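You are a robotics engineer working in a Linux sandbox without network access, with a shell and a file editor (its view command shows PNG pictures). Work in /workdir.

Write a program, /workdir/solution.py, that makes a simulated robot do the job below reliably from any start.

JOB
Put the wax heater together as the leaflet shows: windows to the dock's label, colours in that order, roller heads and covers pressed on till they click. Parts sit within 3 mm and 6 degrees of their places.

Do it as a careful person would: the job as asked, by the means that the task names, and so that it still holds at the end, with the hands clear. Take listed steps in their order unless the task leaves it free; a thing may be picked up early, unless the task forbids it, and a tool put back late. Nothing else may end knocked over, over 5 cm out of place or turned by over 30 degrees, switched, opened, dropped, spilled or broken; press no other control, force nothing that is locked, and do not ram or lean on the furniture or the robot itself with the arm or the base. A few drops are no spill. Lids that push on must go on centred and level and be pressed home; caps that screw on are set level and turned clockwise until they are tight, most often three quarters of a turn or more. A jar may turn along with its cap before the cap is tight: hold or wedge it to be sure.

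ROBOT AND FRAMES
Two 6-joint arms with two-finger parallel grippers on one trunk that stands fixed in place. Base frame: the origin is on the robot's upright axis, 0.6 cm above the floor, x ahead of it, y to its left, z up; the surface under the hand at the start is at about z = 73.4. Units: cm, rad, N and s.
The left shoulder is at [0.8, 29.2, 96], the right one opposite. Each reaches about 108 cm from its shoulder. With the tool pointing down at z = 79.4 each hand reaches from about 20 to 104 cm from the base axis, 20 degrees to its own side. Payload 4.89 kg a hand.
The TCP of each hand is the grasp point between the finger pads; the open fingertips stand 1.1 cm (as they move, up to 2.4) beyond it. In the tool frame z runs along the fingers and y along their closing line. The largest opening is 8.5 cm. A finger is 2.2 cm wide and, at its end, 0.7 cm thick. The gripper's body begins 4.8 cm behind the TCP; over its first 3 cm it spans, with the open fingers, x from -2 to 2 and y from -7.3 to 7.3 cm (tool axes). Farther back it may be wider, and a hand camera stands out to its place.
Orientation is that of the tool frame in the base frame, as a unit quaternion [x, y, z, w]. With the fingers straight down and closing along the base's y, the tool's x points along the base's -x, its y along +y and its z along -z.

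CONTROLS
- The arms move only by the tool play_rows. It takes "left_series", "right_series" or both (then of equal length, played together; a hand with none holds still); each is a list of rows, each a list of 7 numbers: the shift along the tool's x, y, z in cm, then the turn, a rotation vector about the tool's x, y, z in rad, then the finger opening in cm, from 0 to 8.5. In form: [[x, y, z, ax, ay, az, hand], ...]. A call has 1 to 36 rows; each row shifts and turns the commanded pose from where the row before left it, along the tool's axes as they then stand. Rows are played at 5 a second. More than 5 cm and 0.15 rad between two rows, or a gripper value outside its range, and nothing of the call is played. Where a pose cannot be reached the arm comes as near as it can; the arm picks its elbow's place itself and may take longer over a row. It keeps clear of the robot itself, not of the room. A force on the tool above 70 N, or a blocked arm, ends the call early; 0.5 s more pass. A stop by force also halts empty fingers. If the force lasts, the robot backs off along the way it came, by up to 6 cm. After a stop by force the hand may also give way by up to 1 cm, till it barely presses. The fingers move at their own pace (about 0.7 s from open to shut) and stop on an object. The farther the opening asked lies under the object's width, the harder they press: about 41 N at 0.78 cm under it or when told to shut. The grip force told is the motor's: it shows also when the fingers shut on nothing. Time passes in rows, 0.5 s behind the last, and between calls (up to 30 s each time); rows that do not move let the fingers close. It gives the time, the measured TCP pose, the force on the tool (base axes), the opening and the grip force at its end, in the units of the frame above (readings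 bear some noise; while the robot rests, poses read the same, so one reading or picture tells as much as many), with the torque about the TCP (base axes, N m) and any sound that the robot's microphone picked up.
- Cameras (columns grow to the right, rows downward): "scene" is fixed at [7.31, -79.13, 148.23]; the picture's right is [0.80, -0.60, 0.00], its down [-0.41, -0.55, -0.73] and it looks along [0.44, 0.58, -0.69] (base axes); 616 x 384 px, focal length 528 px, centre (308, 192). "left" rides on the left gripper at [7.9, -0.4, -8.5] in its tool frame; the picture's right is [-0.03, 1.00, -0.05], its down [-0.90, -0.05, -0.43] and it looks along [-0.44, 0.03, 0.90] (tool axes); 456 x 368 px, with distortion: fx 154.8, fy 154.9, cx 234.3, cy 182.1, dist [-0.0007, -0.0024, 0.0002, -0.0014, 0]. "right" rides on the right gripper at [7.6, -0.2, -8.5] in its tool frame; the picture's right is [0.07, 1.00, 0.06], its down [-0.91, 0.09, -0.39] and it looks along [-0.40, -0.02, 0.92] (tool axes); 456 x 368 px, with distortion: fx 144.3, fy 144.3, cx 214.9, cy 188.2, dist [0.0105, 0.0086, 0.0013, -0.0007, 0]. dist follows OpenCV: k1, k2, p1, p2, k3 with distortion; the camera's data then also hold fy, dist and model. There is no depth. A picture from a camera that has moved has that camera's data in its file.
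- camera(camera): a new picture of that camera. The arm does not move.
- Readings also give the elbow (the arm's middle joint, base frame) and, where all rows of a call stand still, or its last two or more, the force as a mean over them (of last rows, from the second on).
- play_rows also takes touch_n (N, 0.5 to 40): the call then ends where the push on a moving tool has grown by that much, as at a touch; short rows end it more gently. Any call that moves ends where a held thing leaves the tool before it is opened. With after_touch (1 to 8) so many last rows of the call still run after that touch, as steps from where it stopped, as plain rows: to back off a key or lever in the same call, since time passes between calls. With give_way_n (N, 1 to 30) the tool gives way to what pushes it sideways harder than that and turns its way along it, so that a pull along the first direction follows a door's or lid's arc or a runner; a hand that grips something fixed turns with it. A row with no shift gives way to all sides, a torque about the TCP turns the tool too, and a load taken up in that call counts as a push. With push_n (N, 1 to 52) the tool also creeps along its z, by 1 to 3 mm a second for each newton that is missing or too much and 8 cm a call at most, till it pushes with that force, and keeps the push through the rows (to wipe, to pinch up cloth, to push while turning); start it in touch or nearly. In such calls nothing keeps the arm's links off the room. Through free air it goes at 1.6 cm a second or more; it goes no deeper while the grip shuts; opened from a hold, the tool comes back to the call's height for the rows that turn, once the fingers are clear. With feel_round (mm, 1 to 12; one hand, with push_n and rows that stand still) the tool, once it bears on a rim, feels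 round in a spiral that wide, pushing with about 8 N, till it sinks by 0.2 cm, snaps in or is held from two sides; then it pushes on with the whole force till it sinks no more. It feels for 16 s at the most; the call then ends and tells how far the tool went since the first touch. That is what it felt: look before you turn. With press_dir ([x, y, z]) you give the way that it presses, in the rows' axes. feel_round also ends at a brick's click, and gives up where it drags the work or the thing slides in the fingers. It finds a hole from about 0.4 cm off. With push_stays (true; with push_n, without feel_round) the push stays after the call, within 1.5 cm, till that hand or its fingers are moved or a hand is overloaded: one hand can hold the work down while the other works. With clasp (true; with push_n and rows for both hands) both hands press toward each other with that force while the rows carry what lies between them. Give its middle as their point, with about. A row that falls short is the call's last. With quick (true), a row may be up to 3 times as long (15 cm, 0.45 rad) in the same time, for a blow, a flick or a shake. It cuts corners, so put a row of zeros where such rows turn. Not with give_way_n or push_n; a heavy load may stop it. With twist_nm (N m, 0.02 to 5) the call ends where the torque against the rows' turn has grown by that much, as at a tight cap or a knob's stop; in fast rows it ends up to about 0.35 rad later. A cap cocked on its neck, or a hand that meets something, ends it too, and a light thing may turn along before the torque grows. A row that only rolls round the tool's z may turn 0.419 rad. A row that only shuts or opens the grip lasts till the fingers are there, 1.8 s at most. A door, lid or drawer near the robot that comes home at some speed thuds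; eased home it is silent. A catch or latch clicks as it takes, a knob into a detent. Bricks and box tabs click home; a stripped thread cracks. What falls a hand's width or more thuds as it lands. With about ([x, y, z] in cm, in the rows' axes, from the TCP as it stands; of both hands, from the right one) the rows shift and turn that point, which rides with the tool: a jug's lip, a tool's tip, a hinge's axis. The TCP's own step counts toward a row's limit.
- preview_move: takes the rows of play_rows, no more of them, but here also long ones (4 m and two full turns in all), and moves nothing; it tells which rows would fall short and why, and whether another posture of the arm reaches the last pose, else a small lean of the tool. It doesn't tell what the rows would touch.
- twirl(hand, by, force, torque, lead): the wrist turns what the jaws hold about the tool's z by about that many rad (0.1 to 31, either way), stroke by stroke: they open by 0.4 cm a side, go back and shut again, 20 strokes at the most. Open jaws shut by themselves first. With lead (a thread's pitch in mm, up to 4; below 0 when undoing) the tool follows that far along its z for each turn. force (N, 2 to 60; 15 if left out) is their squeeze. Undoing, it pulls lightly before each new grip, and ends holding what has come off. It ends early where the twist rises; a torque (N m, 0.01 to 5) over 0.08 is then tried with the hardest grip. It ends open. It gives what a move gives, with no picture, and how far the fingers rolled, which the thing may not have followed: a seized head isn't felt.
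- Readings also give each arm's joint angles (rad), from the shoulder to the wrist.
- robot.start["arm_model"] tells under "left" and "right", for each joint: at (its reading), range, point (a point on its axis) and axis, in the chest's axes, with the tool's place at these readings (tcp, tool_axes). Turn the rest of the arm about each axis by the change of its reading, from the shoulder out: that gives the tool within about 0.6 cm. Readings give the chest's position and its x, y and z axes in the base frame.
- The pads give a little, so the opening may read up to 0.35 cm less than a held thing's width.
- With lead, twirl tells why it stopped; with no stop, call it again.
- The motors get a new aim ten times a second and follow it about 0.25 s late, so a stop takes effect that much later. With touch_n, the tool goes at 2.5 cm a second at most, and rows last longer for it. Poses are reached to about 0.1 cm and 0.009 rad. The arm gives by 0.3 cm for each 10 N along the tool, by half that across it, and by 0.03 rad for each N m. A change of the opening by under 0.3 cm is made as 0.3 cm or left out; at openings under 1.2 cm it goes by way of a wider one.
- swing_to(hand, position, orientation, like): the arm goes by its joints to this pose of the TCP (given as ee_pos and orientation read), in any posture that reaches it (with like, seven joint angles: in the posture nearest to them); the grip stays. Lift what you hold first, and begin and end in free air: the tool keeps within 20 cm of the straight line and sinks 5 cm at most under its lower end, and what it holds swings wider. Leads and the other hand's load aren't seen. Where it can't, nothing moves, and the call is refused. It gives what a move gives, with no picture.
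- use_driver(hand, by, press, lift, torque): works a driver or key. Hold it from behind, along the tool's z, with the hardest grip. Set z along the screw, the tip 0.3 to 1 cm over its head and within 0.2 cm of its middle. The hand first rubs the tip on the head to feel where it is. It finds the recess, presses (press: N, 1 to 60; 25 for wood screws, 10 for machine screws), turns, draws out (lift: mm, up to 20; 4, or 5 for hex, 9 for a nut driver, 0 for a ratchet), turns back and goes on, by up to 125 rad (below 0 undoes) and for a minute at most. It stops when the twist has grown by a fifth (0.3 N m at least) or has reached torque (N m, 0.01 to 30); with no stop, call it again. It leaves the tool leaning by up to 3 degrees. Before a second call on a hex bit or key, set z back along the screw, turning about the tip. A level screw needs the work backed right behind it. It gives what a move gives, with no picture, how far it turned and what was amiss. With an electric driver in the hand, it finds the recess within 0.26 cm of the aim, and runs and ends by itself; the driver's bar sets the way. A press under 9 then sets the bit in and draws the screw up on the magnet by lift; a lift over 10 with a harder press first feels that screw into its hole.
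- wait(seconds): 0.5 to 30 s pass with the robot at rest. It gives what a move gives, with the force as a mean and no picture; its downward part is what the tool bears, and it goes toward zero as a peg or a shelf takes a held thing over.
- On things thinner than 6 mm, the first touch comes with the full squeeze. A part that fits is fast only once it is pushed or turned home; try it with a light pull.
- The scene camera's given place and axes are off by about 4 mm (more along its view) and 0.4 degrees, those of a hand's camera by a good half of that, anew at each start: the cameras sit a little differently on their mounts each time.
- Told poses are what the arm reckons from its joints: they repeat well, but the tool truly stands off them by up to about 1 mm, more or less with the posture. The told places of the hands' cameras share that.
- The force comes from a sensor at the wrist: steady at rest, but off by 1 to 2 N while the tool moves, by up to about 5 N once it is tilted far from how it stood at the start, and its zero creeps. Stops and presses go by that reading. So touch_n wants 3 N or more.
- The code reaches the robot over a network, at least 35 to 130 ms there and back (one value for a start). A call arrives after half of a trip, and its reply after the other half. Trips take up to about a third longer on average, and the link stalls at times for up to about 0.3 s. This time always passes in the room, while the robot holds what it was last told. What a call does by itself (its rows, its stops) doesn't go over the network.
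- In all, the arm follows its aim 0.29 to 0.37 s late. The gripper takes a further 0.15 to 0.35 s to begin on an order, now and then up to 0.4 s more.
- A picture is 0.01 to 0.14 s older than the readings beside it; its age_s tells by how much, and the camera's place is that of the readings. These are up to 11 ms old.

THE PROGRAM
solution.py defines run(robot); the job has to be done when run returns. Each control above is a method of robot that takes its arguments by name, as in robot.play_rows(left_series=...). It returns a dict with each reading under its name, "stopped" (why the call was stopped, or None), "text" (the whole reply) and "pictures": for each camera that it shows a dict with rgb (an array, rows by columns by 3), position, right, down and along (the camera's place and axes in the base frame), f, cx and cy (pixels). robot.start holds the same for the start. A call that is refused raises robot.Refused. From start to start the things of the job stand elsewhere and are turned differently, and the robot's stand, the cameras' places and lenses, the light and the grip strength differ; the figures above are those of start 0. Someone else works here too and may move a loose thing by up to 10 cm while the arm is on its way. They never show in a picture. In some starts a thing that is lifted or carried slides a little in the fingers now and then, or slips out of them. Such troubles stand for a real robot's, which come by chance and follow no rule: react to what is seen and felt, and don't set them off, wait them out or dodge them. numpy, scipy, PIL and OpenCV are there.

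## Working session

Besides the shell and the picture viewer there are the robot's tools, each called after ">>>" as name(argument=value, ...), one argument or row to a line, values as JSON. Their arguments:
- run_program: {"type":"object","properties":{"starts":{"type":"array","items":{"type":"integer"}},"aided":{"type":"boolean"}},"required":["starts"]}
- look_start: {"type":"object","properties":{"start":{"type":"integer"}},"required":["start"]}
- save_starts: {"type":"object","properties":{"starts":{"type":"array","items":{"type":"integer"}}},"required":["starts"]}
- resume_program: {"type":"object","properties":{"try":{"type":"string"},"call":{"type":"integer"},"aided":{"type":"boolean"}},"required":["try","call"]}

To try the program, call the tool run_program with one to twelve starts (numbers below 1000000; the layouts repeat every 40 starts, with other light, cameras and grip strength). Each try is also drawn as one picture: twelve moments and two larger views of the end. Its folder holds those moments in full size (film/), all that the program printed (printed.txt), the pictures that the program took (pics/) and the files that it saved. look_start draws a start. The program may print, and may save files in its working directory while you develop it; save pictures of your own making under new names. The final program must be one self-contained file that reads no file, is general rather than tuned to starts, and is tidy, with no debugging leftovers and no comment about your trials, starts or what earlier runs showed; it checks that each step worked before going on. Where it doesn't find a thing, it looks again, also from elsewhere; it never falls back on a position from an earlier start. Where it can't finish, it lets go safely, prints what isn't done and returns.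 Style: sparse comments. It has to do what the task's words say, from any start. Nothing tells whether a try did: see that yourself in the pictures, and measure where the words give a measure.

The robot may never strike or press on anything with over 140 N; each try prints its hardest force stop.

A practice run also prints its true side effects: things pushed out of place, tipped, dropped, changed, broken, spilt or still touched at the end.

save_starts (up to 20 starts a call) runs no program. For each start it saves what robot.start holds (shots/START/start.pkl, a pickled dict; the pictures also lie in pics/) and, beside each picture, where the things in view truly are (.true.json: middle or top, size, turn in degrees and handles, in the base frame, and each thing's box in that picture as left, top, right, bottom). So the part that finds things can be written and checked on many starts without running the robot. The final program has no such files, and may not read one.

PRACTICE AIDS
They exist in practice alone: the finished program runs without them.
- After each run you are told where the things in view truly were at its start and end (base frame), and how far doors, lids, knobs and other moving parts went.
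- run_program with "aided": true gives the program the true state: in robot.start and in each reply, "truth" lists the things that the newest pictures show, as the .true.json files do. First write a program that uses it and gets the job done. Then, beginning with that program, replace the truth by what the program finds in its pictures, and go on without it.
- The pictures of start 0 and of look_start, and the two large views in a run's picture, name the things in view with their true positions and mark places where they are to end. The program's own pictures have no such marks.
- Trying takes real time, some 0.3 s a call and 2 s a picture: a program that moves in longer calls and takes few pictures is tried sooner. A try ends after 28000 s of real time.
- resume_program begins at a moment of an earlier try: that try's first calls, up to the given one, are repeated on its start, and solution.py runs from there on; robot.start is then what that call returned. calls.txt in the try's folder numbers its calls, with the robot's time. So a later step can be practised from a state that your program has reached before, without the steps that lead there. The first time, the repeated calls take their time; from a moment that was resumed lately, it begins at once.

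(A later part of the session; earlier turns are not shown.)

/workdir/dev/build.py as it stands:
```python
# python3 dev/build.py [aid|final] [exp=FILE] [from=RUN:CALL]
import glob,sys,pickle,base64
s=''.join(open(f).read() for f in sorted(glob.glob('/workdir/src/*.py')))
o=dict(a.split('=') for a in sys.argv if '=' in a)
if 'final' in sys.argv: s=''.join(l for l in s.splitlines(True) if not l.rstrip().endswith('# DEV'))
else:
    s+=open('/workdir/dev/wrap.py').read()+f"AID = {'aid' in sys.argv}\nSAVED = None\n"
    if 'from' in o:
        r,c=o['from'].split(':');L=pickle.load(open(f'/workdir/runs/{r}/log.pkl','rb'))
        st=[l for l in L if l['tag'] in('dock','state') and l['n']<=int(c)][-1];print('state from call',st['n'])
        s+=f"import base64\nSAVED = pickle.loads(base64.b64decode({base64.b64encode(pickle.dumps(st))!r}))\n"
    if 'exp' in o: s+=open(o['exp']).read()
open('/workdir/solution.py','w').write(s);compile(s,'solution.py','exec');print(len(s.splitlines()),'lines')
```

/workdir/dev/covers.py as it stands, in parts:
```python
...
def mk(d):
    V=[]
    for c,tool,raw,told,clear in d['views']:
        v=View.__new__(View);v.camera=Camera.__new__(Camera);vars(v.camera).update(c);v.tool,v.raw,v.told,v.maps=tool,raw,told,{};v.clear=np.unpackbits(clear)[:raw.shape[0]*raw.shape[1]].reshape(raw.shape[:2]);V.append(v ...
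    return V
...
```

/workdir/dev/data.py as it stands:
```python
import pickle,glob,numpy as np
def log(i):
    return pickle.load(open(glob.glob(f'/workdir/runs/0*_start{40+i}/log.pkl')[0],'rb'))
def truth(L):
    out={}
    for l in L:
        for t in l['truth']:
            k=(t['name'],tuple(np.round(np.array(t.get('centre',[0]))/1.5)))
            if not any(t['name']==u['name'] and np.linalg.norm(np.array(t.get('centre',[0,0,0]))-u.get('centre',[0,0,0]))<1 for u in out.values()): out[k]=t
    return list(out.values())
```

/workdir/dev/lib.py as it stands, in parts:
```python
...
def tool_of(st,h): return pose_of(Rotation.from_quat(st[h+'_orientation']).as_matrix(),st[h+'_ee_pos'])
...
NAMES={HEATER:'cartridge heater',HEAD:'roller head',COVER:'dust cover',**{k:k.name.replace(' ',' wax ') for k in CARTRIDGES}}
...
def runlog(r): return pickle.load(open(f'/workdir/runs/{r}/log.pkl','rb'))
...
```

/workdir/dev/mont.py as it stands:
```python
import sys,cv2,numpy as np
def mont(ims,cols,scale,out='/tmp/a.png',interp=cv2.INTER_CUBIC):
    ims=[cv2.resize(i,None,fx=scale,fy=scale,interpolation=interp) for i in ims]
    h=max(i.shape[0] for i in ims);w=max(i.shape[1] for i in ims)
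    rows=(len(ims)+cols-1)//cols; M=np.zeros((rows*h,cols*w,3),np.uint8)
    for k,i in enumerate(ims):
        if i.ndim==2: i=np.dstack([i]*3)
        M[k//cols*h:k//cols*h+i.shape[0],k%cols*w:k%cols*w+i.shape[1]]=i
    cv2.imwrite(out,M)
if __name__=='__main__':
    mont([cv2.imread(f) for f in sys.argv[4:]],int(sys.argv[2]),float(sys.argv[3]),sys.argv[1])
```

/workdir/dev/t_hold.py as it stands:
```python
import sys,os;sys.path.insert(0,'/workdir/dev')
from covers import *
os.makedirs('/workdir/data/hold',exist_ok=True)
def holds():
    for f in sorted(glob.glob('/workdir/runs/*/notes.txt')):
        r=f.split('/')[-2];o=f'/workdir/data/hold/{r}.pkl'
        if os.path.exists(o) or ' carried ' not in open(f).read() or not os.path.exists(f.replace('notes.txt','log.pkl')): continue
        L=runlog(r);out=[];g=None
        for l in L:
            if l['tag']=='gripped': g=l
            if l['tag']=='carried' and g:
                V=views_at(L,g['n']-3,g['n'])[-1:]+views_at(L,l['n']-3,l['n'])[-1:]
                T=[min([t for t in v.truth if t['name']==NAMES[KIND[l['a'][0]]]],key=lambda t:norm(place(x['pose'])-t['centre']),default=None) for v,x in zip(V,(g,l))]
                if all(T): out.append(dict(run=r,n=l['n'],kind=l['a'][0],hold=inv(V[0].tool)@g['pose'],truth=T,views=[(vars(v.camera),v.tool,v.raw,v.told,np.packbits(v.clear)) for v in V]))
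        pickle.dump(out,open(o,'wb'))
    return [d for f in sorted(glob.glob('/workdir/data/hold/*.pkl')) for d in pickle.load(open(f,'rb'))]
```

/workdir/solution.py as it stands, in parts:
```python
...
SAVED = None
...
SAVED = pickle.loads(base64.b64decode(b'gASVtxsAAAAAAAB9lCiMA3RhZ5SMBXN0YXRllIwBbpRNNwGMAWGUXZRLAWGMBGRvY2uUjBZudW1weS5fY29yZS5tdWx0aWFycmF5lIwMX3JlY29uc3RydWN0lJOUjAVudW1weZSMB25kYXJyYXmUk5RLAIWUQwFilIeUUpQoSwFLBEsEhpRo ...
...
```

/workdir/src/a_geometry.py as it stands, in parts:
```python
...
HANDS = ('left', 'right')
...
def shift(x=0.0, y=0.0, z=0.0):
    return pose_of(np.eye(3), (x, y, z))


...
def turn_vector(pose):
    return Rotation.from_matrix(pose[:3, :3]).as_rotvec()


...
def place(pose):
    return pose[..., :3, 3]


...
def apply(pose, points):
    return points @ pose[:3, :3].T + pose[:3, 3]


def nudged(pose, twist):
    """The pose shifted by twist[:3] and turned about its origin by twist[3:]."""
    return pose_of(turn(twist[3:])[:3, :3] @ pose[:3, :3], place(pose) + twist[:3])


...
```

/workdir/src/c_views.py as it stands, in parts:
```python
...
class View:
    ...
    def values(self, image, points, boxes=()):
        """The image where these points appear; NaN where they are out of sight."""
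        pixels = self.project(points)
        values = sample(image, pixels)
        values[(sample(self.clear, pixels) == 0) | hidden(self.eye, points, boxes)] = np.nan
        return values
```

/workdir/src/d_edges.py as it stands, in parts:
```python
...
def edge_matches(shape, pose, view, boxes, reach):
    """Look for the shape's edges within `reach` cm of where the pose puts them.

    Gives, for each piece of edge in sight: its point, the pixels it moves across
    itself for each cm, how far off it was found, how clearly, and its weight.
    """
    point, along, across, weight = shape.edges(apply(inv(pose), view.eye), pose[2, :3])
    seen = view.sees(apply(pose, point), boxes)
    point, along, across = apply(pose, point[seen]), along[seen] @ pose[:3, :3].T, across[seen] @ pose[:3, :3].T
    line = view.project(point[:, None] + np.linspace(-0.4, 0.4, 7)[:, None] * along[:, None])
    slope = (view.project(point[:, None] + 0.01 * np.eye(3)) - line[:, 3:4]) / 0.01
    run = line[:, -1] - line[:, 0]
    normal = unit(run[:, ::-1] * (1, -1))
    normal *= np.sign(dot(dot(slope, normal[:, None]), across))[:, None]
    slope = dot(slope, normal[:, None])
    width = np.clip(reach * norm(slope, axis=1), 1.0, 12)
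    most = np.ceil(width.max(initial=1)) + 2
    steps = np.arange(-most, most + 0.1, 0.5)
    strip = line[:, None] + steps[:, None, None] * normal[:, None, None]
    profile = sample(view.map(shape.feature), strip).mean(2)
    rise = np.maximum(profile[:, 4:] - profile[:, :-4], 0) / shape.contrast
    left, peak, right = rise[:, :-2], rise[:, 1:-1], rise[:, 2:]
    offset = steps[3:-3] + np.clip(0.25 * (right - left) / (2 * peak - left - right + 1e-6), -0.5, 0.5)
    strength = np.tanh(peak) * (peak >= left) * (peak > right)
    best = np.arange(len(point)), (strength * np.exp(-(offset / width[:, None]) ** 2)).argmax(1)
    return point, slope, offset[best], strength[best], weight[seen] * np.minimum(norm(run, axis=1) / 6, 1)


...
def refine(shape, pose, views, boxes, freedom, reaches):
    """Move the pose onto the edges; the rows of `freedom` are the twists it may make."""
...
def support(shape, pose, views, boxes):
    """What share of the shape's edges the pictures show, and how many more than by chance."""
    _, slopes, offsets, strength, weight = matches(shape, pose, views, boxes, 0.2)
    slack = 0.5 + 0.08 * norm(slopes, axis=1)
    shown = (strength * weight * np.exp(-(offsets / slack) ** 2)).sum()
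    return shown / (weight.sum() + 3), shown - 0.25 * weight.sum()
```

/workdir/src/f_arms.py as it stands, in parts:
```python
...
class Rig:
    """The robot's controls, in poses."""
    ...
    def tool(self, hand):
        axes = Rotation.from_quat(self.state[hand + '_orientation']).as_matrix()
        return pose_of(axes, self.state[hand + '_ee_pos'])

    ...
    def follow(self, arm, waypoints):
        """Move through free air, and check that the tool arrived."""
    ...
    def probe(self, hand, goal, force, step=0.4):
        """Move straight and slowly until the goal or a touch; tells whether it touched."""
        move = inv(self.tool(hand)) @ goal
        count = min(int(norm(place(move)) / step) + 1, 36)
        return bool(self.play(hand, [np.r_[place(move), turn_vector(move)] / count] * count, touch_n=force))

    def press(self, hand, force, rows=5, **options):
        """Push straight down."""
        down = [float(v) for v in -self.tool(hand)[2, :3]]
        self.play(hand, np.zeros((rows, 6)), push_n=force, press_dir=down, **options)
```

View /tmp/m.png

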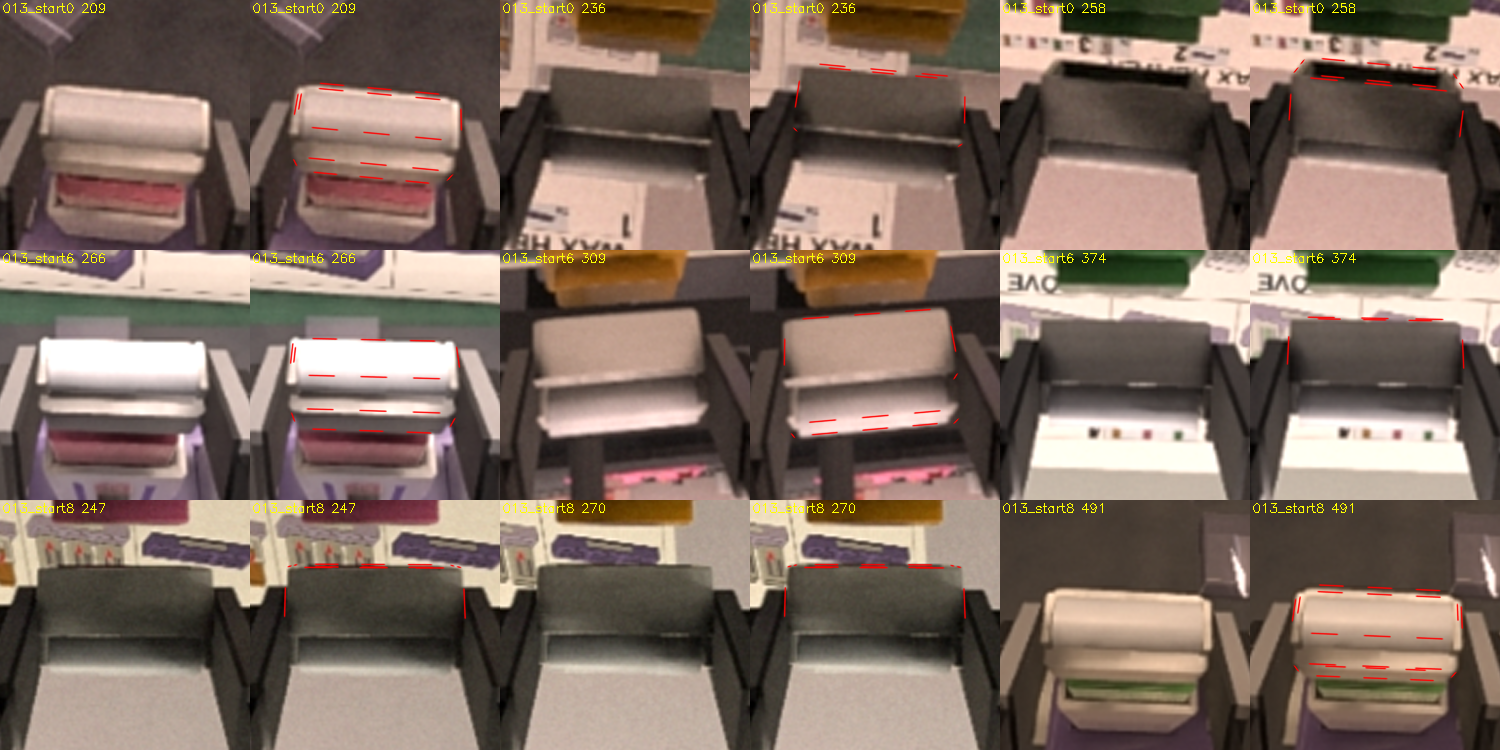

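```bash
cd /workdir; python3 - <<'E'
s=open('src/d_edges.py').read()
s=s.replace('''    rise = np.maximum(profile[:, 4:] - profile[:, :-4], 0) / shape.contrast
''','''    rise = (profile[:, 4:] - profile[:, :-4]) / shape.contrast
    rise = np.maximum(rise, 0) if rise.ndim == 2 else norm(rise, axis=2)
''')
open('src/d_edges.py','w').write(s)
E
cat > /tmp/h1.py <<'E'
import sys,copy;sys.path.insert(0,'dev')
from t_hold import *
def tones(view): return np.log(view.rgb+8)
def outline(shape,con):
    s=copy.copy(shape);s.feature=tones;s.contrast=con
    def shade(eye,up,points):
        ray = (points - eye + 1e-9)[:, None]
        enter = (s.middles - eye - np.sign(ray) * s.halves) / ray
        leave = (s.middles - eye + np.sign(ray) * s.halves) / ray
        depth = np.where(enter.max(2) < leave.min(2), enter.max(2), np.inf)
        each, solid = np.arange(len(points)), depth.argmin(1)
        face = enter[each, solid].argmax(1)
        return np.isfinite(depth.min(1))*(1+face*(s.tones[solid]==1)+3*solid)*1.
    s.shade=shade;return s
H_=holds()
for con in (.15,.4):
  E={}
  for d in H_:
    k=KIND[d['kind']];V=mk(d);H=d['hold'];F=[];S=[];sh=outline(k.shape,con)
    for v in V:
        v.clear[:]=1
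        R=v.tool[:3,:3];fr=np.array([np.r_[.3*R[:,0],0,0,0],np.r_[.3*R[:,2],0,0,0],np.r_[0,0,0,.02*R[:,1]],np.r_[.05*R[:,1],0,0,0]])
        st=[(0,0)]+([(r*np.sin(a),r*np.cos(a)) for r in (.4,.8,1.2) for a in (-.9,-.3,.3,.9)] if F else [])
        Ps=[refine(sh,v.tool@shift(x,0,z)@H,[v],(),fr,(.3,.2,.15)) for x,z in st];sc=np.array([support(sh,P,[v],())[0] for P in Ps])
        i=(sc-.05*np.hypot(*np.transpose(st))-.05*(np.arange(len(st))>0)).argmax()
        F.append(inv(v.tool)@Ps[i]);S.append((support(sh,v.tool@H,[v],())[0],sc[i]))
    tr=[apply(inv(v.tool),np.array(t['centre']))-place(H) for v,t in zip(V,d['truth'])]
    e=[np.r_[(place(f)-place(H))[[0,2]],np.degrees(turn_vector(f@inv(H)))[1]] for f in F]
    if norm(tr[1]-tr[0])>.17: print(d['run'],d['n'],d['kind'],'true',tr[1]-tr[0],d['truth'][1]['tilt'],'est',e[0],e[1],np.array(S).ravel())
    else: E.setdefault(d['kind'][-6:],[]).append(np.r_[e[0],e[1],e[1]-e[0],np.ravel(S)])
  for k,e in E.items(): print(k,len(e),'\n mean',np.mean(e,0),'\n std ',np.std(e,0))
E
python3 /tmp/h1.py
```

```text
011_start0 161 pink cartridge true [-0.03 -0.05 -3.46] 1 est [ 0.15 -0.09  0.66] [ 0.06 -0.21 -0.05] [0.59 0.64 0.34 0.37]
011_start0 254 roller head true [ 0.99  0.02 -1.14] 42 est [-0.19  0.26  0.86] [ 0.36 -0.52  1.21] [0.61 0.65 0.54 0.62]
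011_start15 486 roller head true [-0.12  0.    0.2 ] 1 est [ 0.06 -0.09 -1.27] [ 0.07 -0.1   1.92] [0.7  0.73 0.54 0.55]
011_start15 557 cover true [0.07 0.02 0.64] 93 est [ 0.   -0.01  0.03] [ 0.07  0.54 -2.64] [0.77 0.76 0.29 0.69]
013_start6 266 roller head true [0.11 0.15 0.14] 0 est [-0.18  0.14 -1.02] [ 0.18 -0.33  0.63] [0.56 0.66 0.54 0.79]
013_start6 397 cover true [-0.03 -0.06  0.18] 0 est [-0.06  0.02 -0.47] [ 0.   -0.01 -0.51] [0.71 0.77 0.6  0.66]
013_start8 83 cover true [ 0.04 -0.06  0.65] 91 est [-0.16  0.04 -0.75] [-0.02  0.48 -1.52] [0.58 0.67 0.17 0.67]
heater 17 
 mean [ 0.05 -0.05  0.05  0.02 -0.02 -0.12 -0.03  0.03 -0.17  0.76  0.8   0.75  0.78] 
 std  [0.04 0.03 0.25 0.04 0.05 0.31 0.05 0.04 0.34 0.05 0.03 0.03 0.03]
tridge 13 
 mean [-0.04  0.11  0.24 -0.14  0.19  0.17 -0.09  0.08 -0.07  0.67  0.73  0.69  0.75] 
 std  [0.07 0.07 0.63 0.03 0.05 0.29 0.06 0.08 0.57 0.08 0.05 0.05 0.04]
r head 25 
 mean [-0.07  0.04 -1.63 -0.06  0.05 -0.36  0.01  0.01  1.27  0.62  0.7   0.59  0.68] 
 std  [0.11 0.12 1.18 0.13 0.2  1.66 0.14 0.23 1.98 0.06 0.07 0.06 0.06]
cover 40 
 mean [-0.05  0.03 -0.34 -0.05  0.02 -0.15  0.01 -0.01  0.19  0.63  0.69  0.6   0.69] 
 std  [0.06 0.04 0.72 0.06 0.07 0.87 0.06 0.08 0.59 0.05 0.04 0.07 0.03]
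011_start0 161 pink cartridge true [-0.03 -0.05 -3.46] 1 est [0.06 0.05 1.1 ] [ 0.01 -0.17 -0.13] [0.45 0.52 0.21 0.24]
011_start0 254 roller head true [ 0.99  0.02 -1.14] 42 est [-0.22  0.31  0.86] [ 0.4  -0.56  1.37] [0.57 0.6  0.41 0.5 ]
011_start15 486 roller head true [-0.12  0.    0.2 ] 1 est [ 0.06 -0.08 -1.24] [ 0.04 -0.06  1.81] [0.65 0.69 0.5  0.5 ]
011_start15 557 cover true [0.07 0.02 0.64] 93 est [-0.03  0.05 -0.06] [-0.03  0.67 -3.07] [0.65 0.66 0.17 0.57]
013_start6 266 roller head true [0.11 0.15 0.14] 0 est [-0.12  0.07 -0.92] [ 0.17 -0.31  0.62] [0.49 0.57 0.5  0.73]
013_start6 397 cover true [-0.03 -0.06  0.18] 0 est [-0.05  0.02 -0.36] [ 0.   -0.   -0.46] [0.67 0.71 0.44 0.48]
013_start8 83 cover true [ 0.04 -0.06  0.65] 91 est [-0.16  0.04 -0.76] [ 0.01  0.47 -1.75] [0.48 0.56 0.1  0.5 ]
heater 17 
 mean [ 0.05 -0.05  0.07  0.02 -0.03 -0.13 -0.03  0.02 -0.19  0.69  0.73  0.62  0.65] 
 std  [0.05 0.04 0.21 0.05 0.04 0.32 0.06 0.05 0.35 0.05 0.03 0.04 0.04]
tridge 13 
 mean [-0.03  0.1   0.26 -0.15  0.19  0.29 -0.11  0.09  0.04  0.56  0.61  0.57  0.63] 
 std  [0.07 0.07 0.63 0.05 0.05 0.32 0.08 0.09 0.59 0.08 0.06 0.05 0.05]
r head 25 
 mean [-0.08  0.05 -1.64 -0.08  0.09 -0.63 -0.    0.05  1.01  0.58  0.64  0.52  0.6 ] 
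 std  [0.1  0.11 0.88 0.16 0.26 1.41 0.18 0.3  1.36 0.07 0.08 0.06 0.05]
cover 40 
 mean [-0.06  0.04 -0.34 -0.06  0.03 -0.31  0.   -0.01  0.03  0.47  0.51  0.43  0.49] 
 std  [0.06 0.04 0.68 0.06 0.05 0.72 0.06 0.06 0.6  0.06 0.05 0.07 0.05]
```

```bash
cd /workdir; cat > dev/x3.py <<'E'
def real_run(robot):
    rig = Rig(robot); dock = SAVED['dock']; h = 'right' if robot.start['right_opening'] < 6 else 'left'; rig.asked[h] = 0
    arm = rig.arms[HANDS.index(h)]
    T0 = nudged(rig.tool(h), np.r_[dock[:3, :3] @ (-.02, .21, -2.15), 0, 0, 0])
    def show(w):
        s = rig.state; E = place(inv(dock) @ rig.tool(h)) - place(inv(dock) @ T0); F = dock[:3, :3].T @ s[h + '_ft_force']
        print(w, E, F.round(), 'SNAP' * rig.clicked, end=' | ')
    for dx, dy, feel in ((0, .25, 0), (0, -.25, 0), (0, .5, 0), (0, -.5, 0), (.25, 0, 0), (0, .25, 4), (0, -.25, 4), (.25, 0, 4), (0, .5, 6), (0, -.5, 6), (0, .12, 0), (0, -.12, 0), (0, 0, 0)):
        T = nudged(T0, np.r_[dock[:3, :3] @ (dx, dy, 0), 0, 0, 0])
        rig.follow(arm, [shift(z=1.6) @ T]); rig.probe(h, T, 4, .15); show((dx, dy))
        if feel: rig.press(h, 12, feel_round=feel); show('feel')
        rig.press(h, 20); show(20); print()
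        if rig.clicked: break
        rig.probe(h, shift(z=1.6) @ rig.tool(h), 40, .3)
E
python3 dev/build.py exp=dev/x3.py from=013_start0:208
```

```text
state from call 192
1454 lines
```

>>> resume_program(
  try="runs/013_start0",
  call=208,
)

```text
start 0: the program ran to its end; ended at 693 s after 60 calls; force stops 0; side effects: wax head1 is still touched; picture: runs/015_start0/film.png
truly, at the start (base frame, cm): cartridge heater middle [59.4, 2.5, 79.9], turned -46.0 degrees; yellow wax cartridge middle [39.0, -33.5, 80.2], turned 54.0 degrees; cartridge heater middle [56.6, 22.7, 79.9], turned -156.0 degrees; pink wax cartridge middle [53.8, -29.1, 80.2], turned 91.0 degrees; cartridge heater middle [49.8, 28.5, 78.7], turned 141.0 degrees; green wax cartridge middle [35.8, -29.8, 80.2], turned -88.0 degrees; roller head middle [37.7, 7.4, 75.8], turned 58.0 degrees; dust cover middle [32.3, -21.7, 76.3], turned 34.0 degrees; roller head middle [39.3, 15.9, 75.8], turned -78.0 degrees; dust cover middle [32.1, -37.0, 75.9], turned 177.0 degrees; roller head middle [33.2, 22.4, 75.8], turned -8.0 degrees; dust cover middle [36.9, -11.7, 76.3], turned 58.0 degrees; heater dock middle [50.8, -4.7, 76.4], turned -88.0 degrees; black job board middle [46.3, -4.9, 75.1], turned -88.0 degrees; pump head middle [64.9, -82.0, 80.2], turned -88.0 degrees; wax heater leaflet middle [79.1, -14.7, 86.7], turned -87.0 degrees
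truly, at the end (base frame, cm): cartridge heater middle [50.8, -4.7, 81.1], turned -87.0 degrees; yellow wax cartridge middle [50.6, 2.9, 83.8], turned -87.0 degrees; cartridge heater middle [50.5, 2.9, 81.1], turned -87.0 degrees; pink wax cartridge middle [50.8, -4.7, 83.8], turned 93.0 degrees; cartridge heater middle [51.1, -12.4, 81.1], turned -88.0 degrees; green wax cartridge middle [51.1, -12.4, 83.8], turned -88.0 degrees; roller head middle [37.7, 7.4, 75.8], turned 58.0 degrees; dust cover middle [32.3, -21.7, 76.3], turned 34.0 degrees; roller head middle [50.9, -4.7, 91.6], turned -88.0 degrees; dust cover middle [32.1, -37.1, 75.9], turned 177.0 degrees; roller head middle [33.3, 22.4, 75.8], turned -8.0 degrees; dust cover middle [36.9, -11.7, 76.3], turned 58.0 degrees; heater dock middle [50.8, -4.7, 76.4], turned -88.0 degrees; black job board middle [46.3, -4.9, 75.1], turned -88.0 degrees; wax heater leaflet middle [79.1, -14.7, 86.7], turned -87.0 degrees
(0, 0.25) [-0.01  0.22  0.73] [-0. -1.  2.]  | 20 [0.   0.15 0.56] [ 0. -2. 20.]  | 
(0, -0.25) [-0.01 -0.24  0.84] [ 0. -0.  2.]  | 20 [-0.02 -0.2   0.79] [ 1. -1. 20.]  | 
(0, 0.5) [-0.02  0.48  0.84] [-0. -0.  3.]  | 20 [-0.06  0.54  0.71] [ 0. -0. 17.]  | 
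(0, -0.5) [ 0.   -0.46  0.84] [-0.  0.  3.]  | 20 [-0.02 -0.41  0.82] [ 0. -1. 19.]  | 
(0.25, 0) [0.25 0.05 0.82] [-0. -0.  3.]  | 20 [0.24 0.13 0.75] [ 1. -1. 21.]  | 
(0, 0.25) [-0.02  0.21  0.69] [-0. -0.  1.]  | feel [-0.02  0.21  0.56] [-0. -1.  7.]  | 20 [0.01 0.2  0.51] [ 0. -1. 19.]  | 
(0, -0.25) [-0.05 -0.23  0.8 ] [ 0. -1.  2.]  | feel [-0.35  0.17  0.54] [ 3. -1. 11.]  | 20 [-0.25  0.17  0.48] [ 5. -0. 19.]  | 
(0.25, 0) [0.27 0.05 0.81] [0. 0. 2.]  | feel [0.16 0.06 0.81] [ 2. -1. 10.]  | 20 [0.17 0.09 0.78] [ 2. -0. 22.]  | 
(0, 0.5) [-0.03  0.53  0.74] [-0.  0.  2.]  | feel [ 0.16 -0.04  0.81] [-2.  1.  8.]  | 20 [ 0.07 -0.03  0.67] [-4.  0. 17.]  | 
(0, -0.5) [ 0.05 -0.55  0.83] [-0.  0.  1.]  | feel [ 0.61 -0.63  0.99] [-4.  2. 11.]  | 20 [ 0.53 -0.61  0.93] [-7.  3. 18.]  | 
(0, 0.12) [0.04 0.12 0.64] [-0.  0.  2.]  | 20 [0.04 0.16 0.49] [ 0. -0. 18.]  | 
(0, -0.12) [-0.03 -0.07  0.67] [0. 0. 1.]  | 20 [-0.   -0.01  0.49] [ 1.  0. 20.]  | 
(0, 0) [-0.01  0.01  0.63] [-0.  0.  1.]  | 20 [-0.01  0.04  0.48] [ 0. -1. 18.]  | 
clock 693.4 real 850 cpu 1
```

```bash
cd /workdir; cat > dev/moved.py <<'E'
import sys;sys.path.insert(0,'/workdir/dev')
from lib import *
for r in sys.argv[1:]:
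    L=runlog(r);dock=[l for l in L if l['tag']=='dock'][0]['dock'];seen=[];busy=False
    for l in L:
        if l['tag']=='hover': busy=True
        if l['tag'] in('state','TROUBLE'): busy=False
        if l['tag']=='pic':
            for t in l['truth']:
                if t['name'] in NAMES.values():
                    p=apply(inv(dock),np.array(t['centre']))
                    if not any(n==t['name'] and norm(p-q)<.6 for n,q in seen):
                        seen.append((t['name'],p))
                        if l['n']>47 and not busy: print(r,l['n'],t['name'],'now at',p,'tcp',place(inv(dock)@tool_of(l['state'],l['cam'])))
E
python3 dev/moved.py 013_start6 013_start8 013_start0; grep -E "^(7[5-8]|42[0-7]) " runs/013_start6/notes.txt runs/013_start8/notes.txt | cut -c1-160; cat dev/t_plan.py | head -40
```

```text
013_start8 427 roller head now at [-11.56  -8.37   1.23] tcp [-12.02 -14.1    5.56]
runs/013_start6/notes.txt:75 inspect cover 3 0.44 0.91 | true-est [ 0.08 -0.11  0.03] yaw 0.0 tilt 90/90
runs/013_start6/notes.txt:78 hover cover 0.03 left x 0 0 6.2 | true-est [-1.22  5.09  0.03] yaw 0.0 tilt 90/90
runs/013_start6/notes.txt:78 TROUBLE the part is no longer where it was
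runs/013_start6/notes.txt:420 carried cover 5.6 | true-est [ 0.13 -0.06  0.09] yaw -0.4 tilt 90/90
runs/013_start6/notes.txt:424 released cover | true-est [ 0.11 -0.04  0.03] yaw -0.3 tilt 90/90
runs/013_start6/notes.txt:424 state 2
runs/013_start8/notes.txt:75 inspect cover 4 0.51 0.42 | true-est [0.04 0.   0.13] yaw 0.3 tilt 90/90
runs/013_start8/notes.txt:78 hover cover 0.44 right x 0 0 6.2 | true-est [0.04 0.   0.13] yaw 0.3 tilt 90/90
runs/013_start8/notes.txt:424 inspect roller head 4 0.62 0.94 | true-est [ 0.1  -0.03  0.08] yaw -0.6 tilt 90/90
runs/013_start8/notes.txt:427 hover roller head 0.04 left x 0 0 4.0 | true-est [ 5.5  -1.03  0.08] yaw -11.6 tilt 90/90
runs/013_start8/notes.txt:427 TROUBLE the part is no longer where it was
import os;os.environ['OPENBLAS_NUM_THREADS']='1'
exec(open('/workdir/dev/lib.py').read())
R=pickle.load(open('/workdir/data/R.pkl','rb'))
def bench(i):
    d=true_dock(i);lf=[t for t in TR[i] if 'leaflet' in t['name']][0]
    arms=[Arm(h,np.array([8,0,-8.4])) for h in HANDS]
    B=Bench(arms,d,true_pose(lf)@pose_of([[24,0,0],[0,10,6],[0,0,14.5]],(0,5,1.25)))
    for k in NAMES:
        for t in TR[i]:
            if t['name']==NAMES[k]:
                P=true_pose(t)
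                if t['tilt'] and (k.step<2 or t['tilt']!=90):
                    Q=min([r[9] for r in R if r[0]==i and r[1]==k.name],key=lambda p:norm(place(p)-place(P)))
                    if k.step<2:P=Q
                    elif k is COVER:P=Q@pose_of((inv(Q)@P)[:3,:3].round(),0)
                B.parts.append(Part(k,P))
    return B
def one(i):
    B=bench(i);d=B.dock
    out=f'{i}:';t0=time.time()
    for p in B.loose():
        if B.gets_shut_in(p):
            t=next(B.to_free_spot(p,1),None);out+=' pre%s[%d,%d]'%(p.kind.name[0],*place(inv(d)@p.pose)[:2])+('xyz'[t.grasp.axis] if t else 'FAIL')
            if t:p.pose=t.goal
    for step in range(4):
        for slot in (1,0,2):
            k=(HEATER,CARTRIDGES[slot],HEAD,COVER)[step]
            o=[(next(B.to_seat(p,slot),None),p) for p in B.loose(k)];ok=[a for a in o if a[0]]
            if not ok:
                p=o[0][1];t=None if os.environ.get("NOVIA") else next(B.to_free_spot(p,slot),None);out+=' [%d,%d]'%tuple(place(inv(d)@p.pose)[:2])
                if t: p.pose=t.goal;out+='via'+'xyz'[t.grasp.axis];ok=[(next(B.to_seat(p,slot),None),p)]
            t,p=min(ok,key=lambda a:a[0].cost) if ok and ok[0][0] else (None,p)
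            out+=' '+(f"{t.arm.hand[0]}{'xyz'[t.grasp.axis]}{np.degrees(tilt(p.pose@t.grasp.pose)):.0f}/{np.degrees(tilt(t.goal@t.grasp.pose)):.0f}" if t else 'FAIL')
            p.slot=slot;p.pose=B.seats(k,slot)[0]
        out+=' |'
    return out+' %.0fs'%(time.time()-t0)
t0=time.time();[grasps(k) for k in NAMES];print(time.time()-t0,[len(grasps(k)) for k in NAMES])
print('\n'.join(pmap(one,[int(a) for a in sys.argv[1:]] or range(40))).replace('y0/0',''))
```

```bash
cd /workdir && ls && wc -l src/*.py dev/*.py && ls /tmp/*.py | head -50 && ls runs | tail -20
```

```text
data
dev
pics
runs
shots
solution.py
src
start0
   149 src/a_geometry.py
   157 src/b_shapes.py
    87 src/c_views.py
    93 src/d_edges.py
   171 src/e_search.py
   191 src/f_arms.py
   175 src/g_plan.py
   357 src/h_job.py
    13 dev/build.py
    28 dev/covers.py
    10 dev/data.py
    25 dev/ex1.py
    26 dev/ex2.py
    19 dev/ex3.py
    30 dev/ex4.py
    20 dev/leaf.py
    61 dev/lib.py
    68 dev/mini.py
    11 dev/mont.py
    14 dev/moved.py
     9 dev/pics.py
    30 dev/rect0.py
    25 dev/stack0.py
    23 dev/stats.py
    16 dev/t_hold.py
    38 dev/t_plan.py
    18 dev/t_search.py
    13 dev/trace.py
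    32 dev/v0.py
    56 dev/wrap.py
    15 dev/x1.py
    22 dev/x2.py
    14 dev/x3.py
  2016 total
/tmp/c1.py
/tmp/c2.py
/tmp/c3.py
/tmp/c4.py
/tmp/h1.py
/tmp/sol_011.py
/tmp/t.py
/tmp/t2.py
010_start69
010_start70
010_start71
010_start72
010_start73
010_start74
010_start75
010_start76
010_start77
010_start78
010_start79
011_start0
011_start15
012_start0
013_start0
013_start3
013_start6
013_start8
014_start0
015_start0
```

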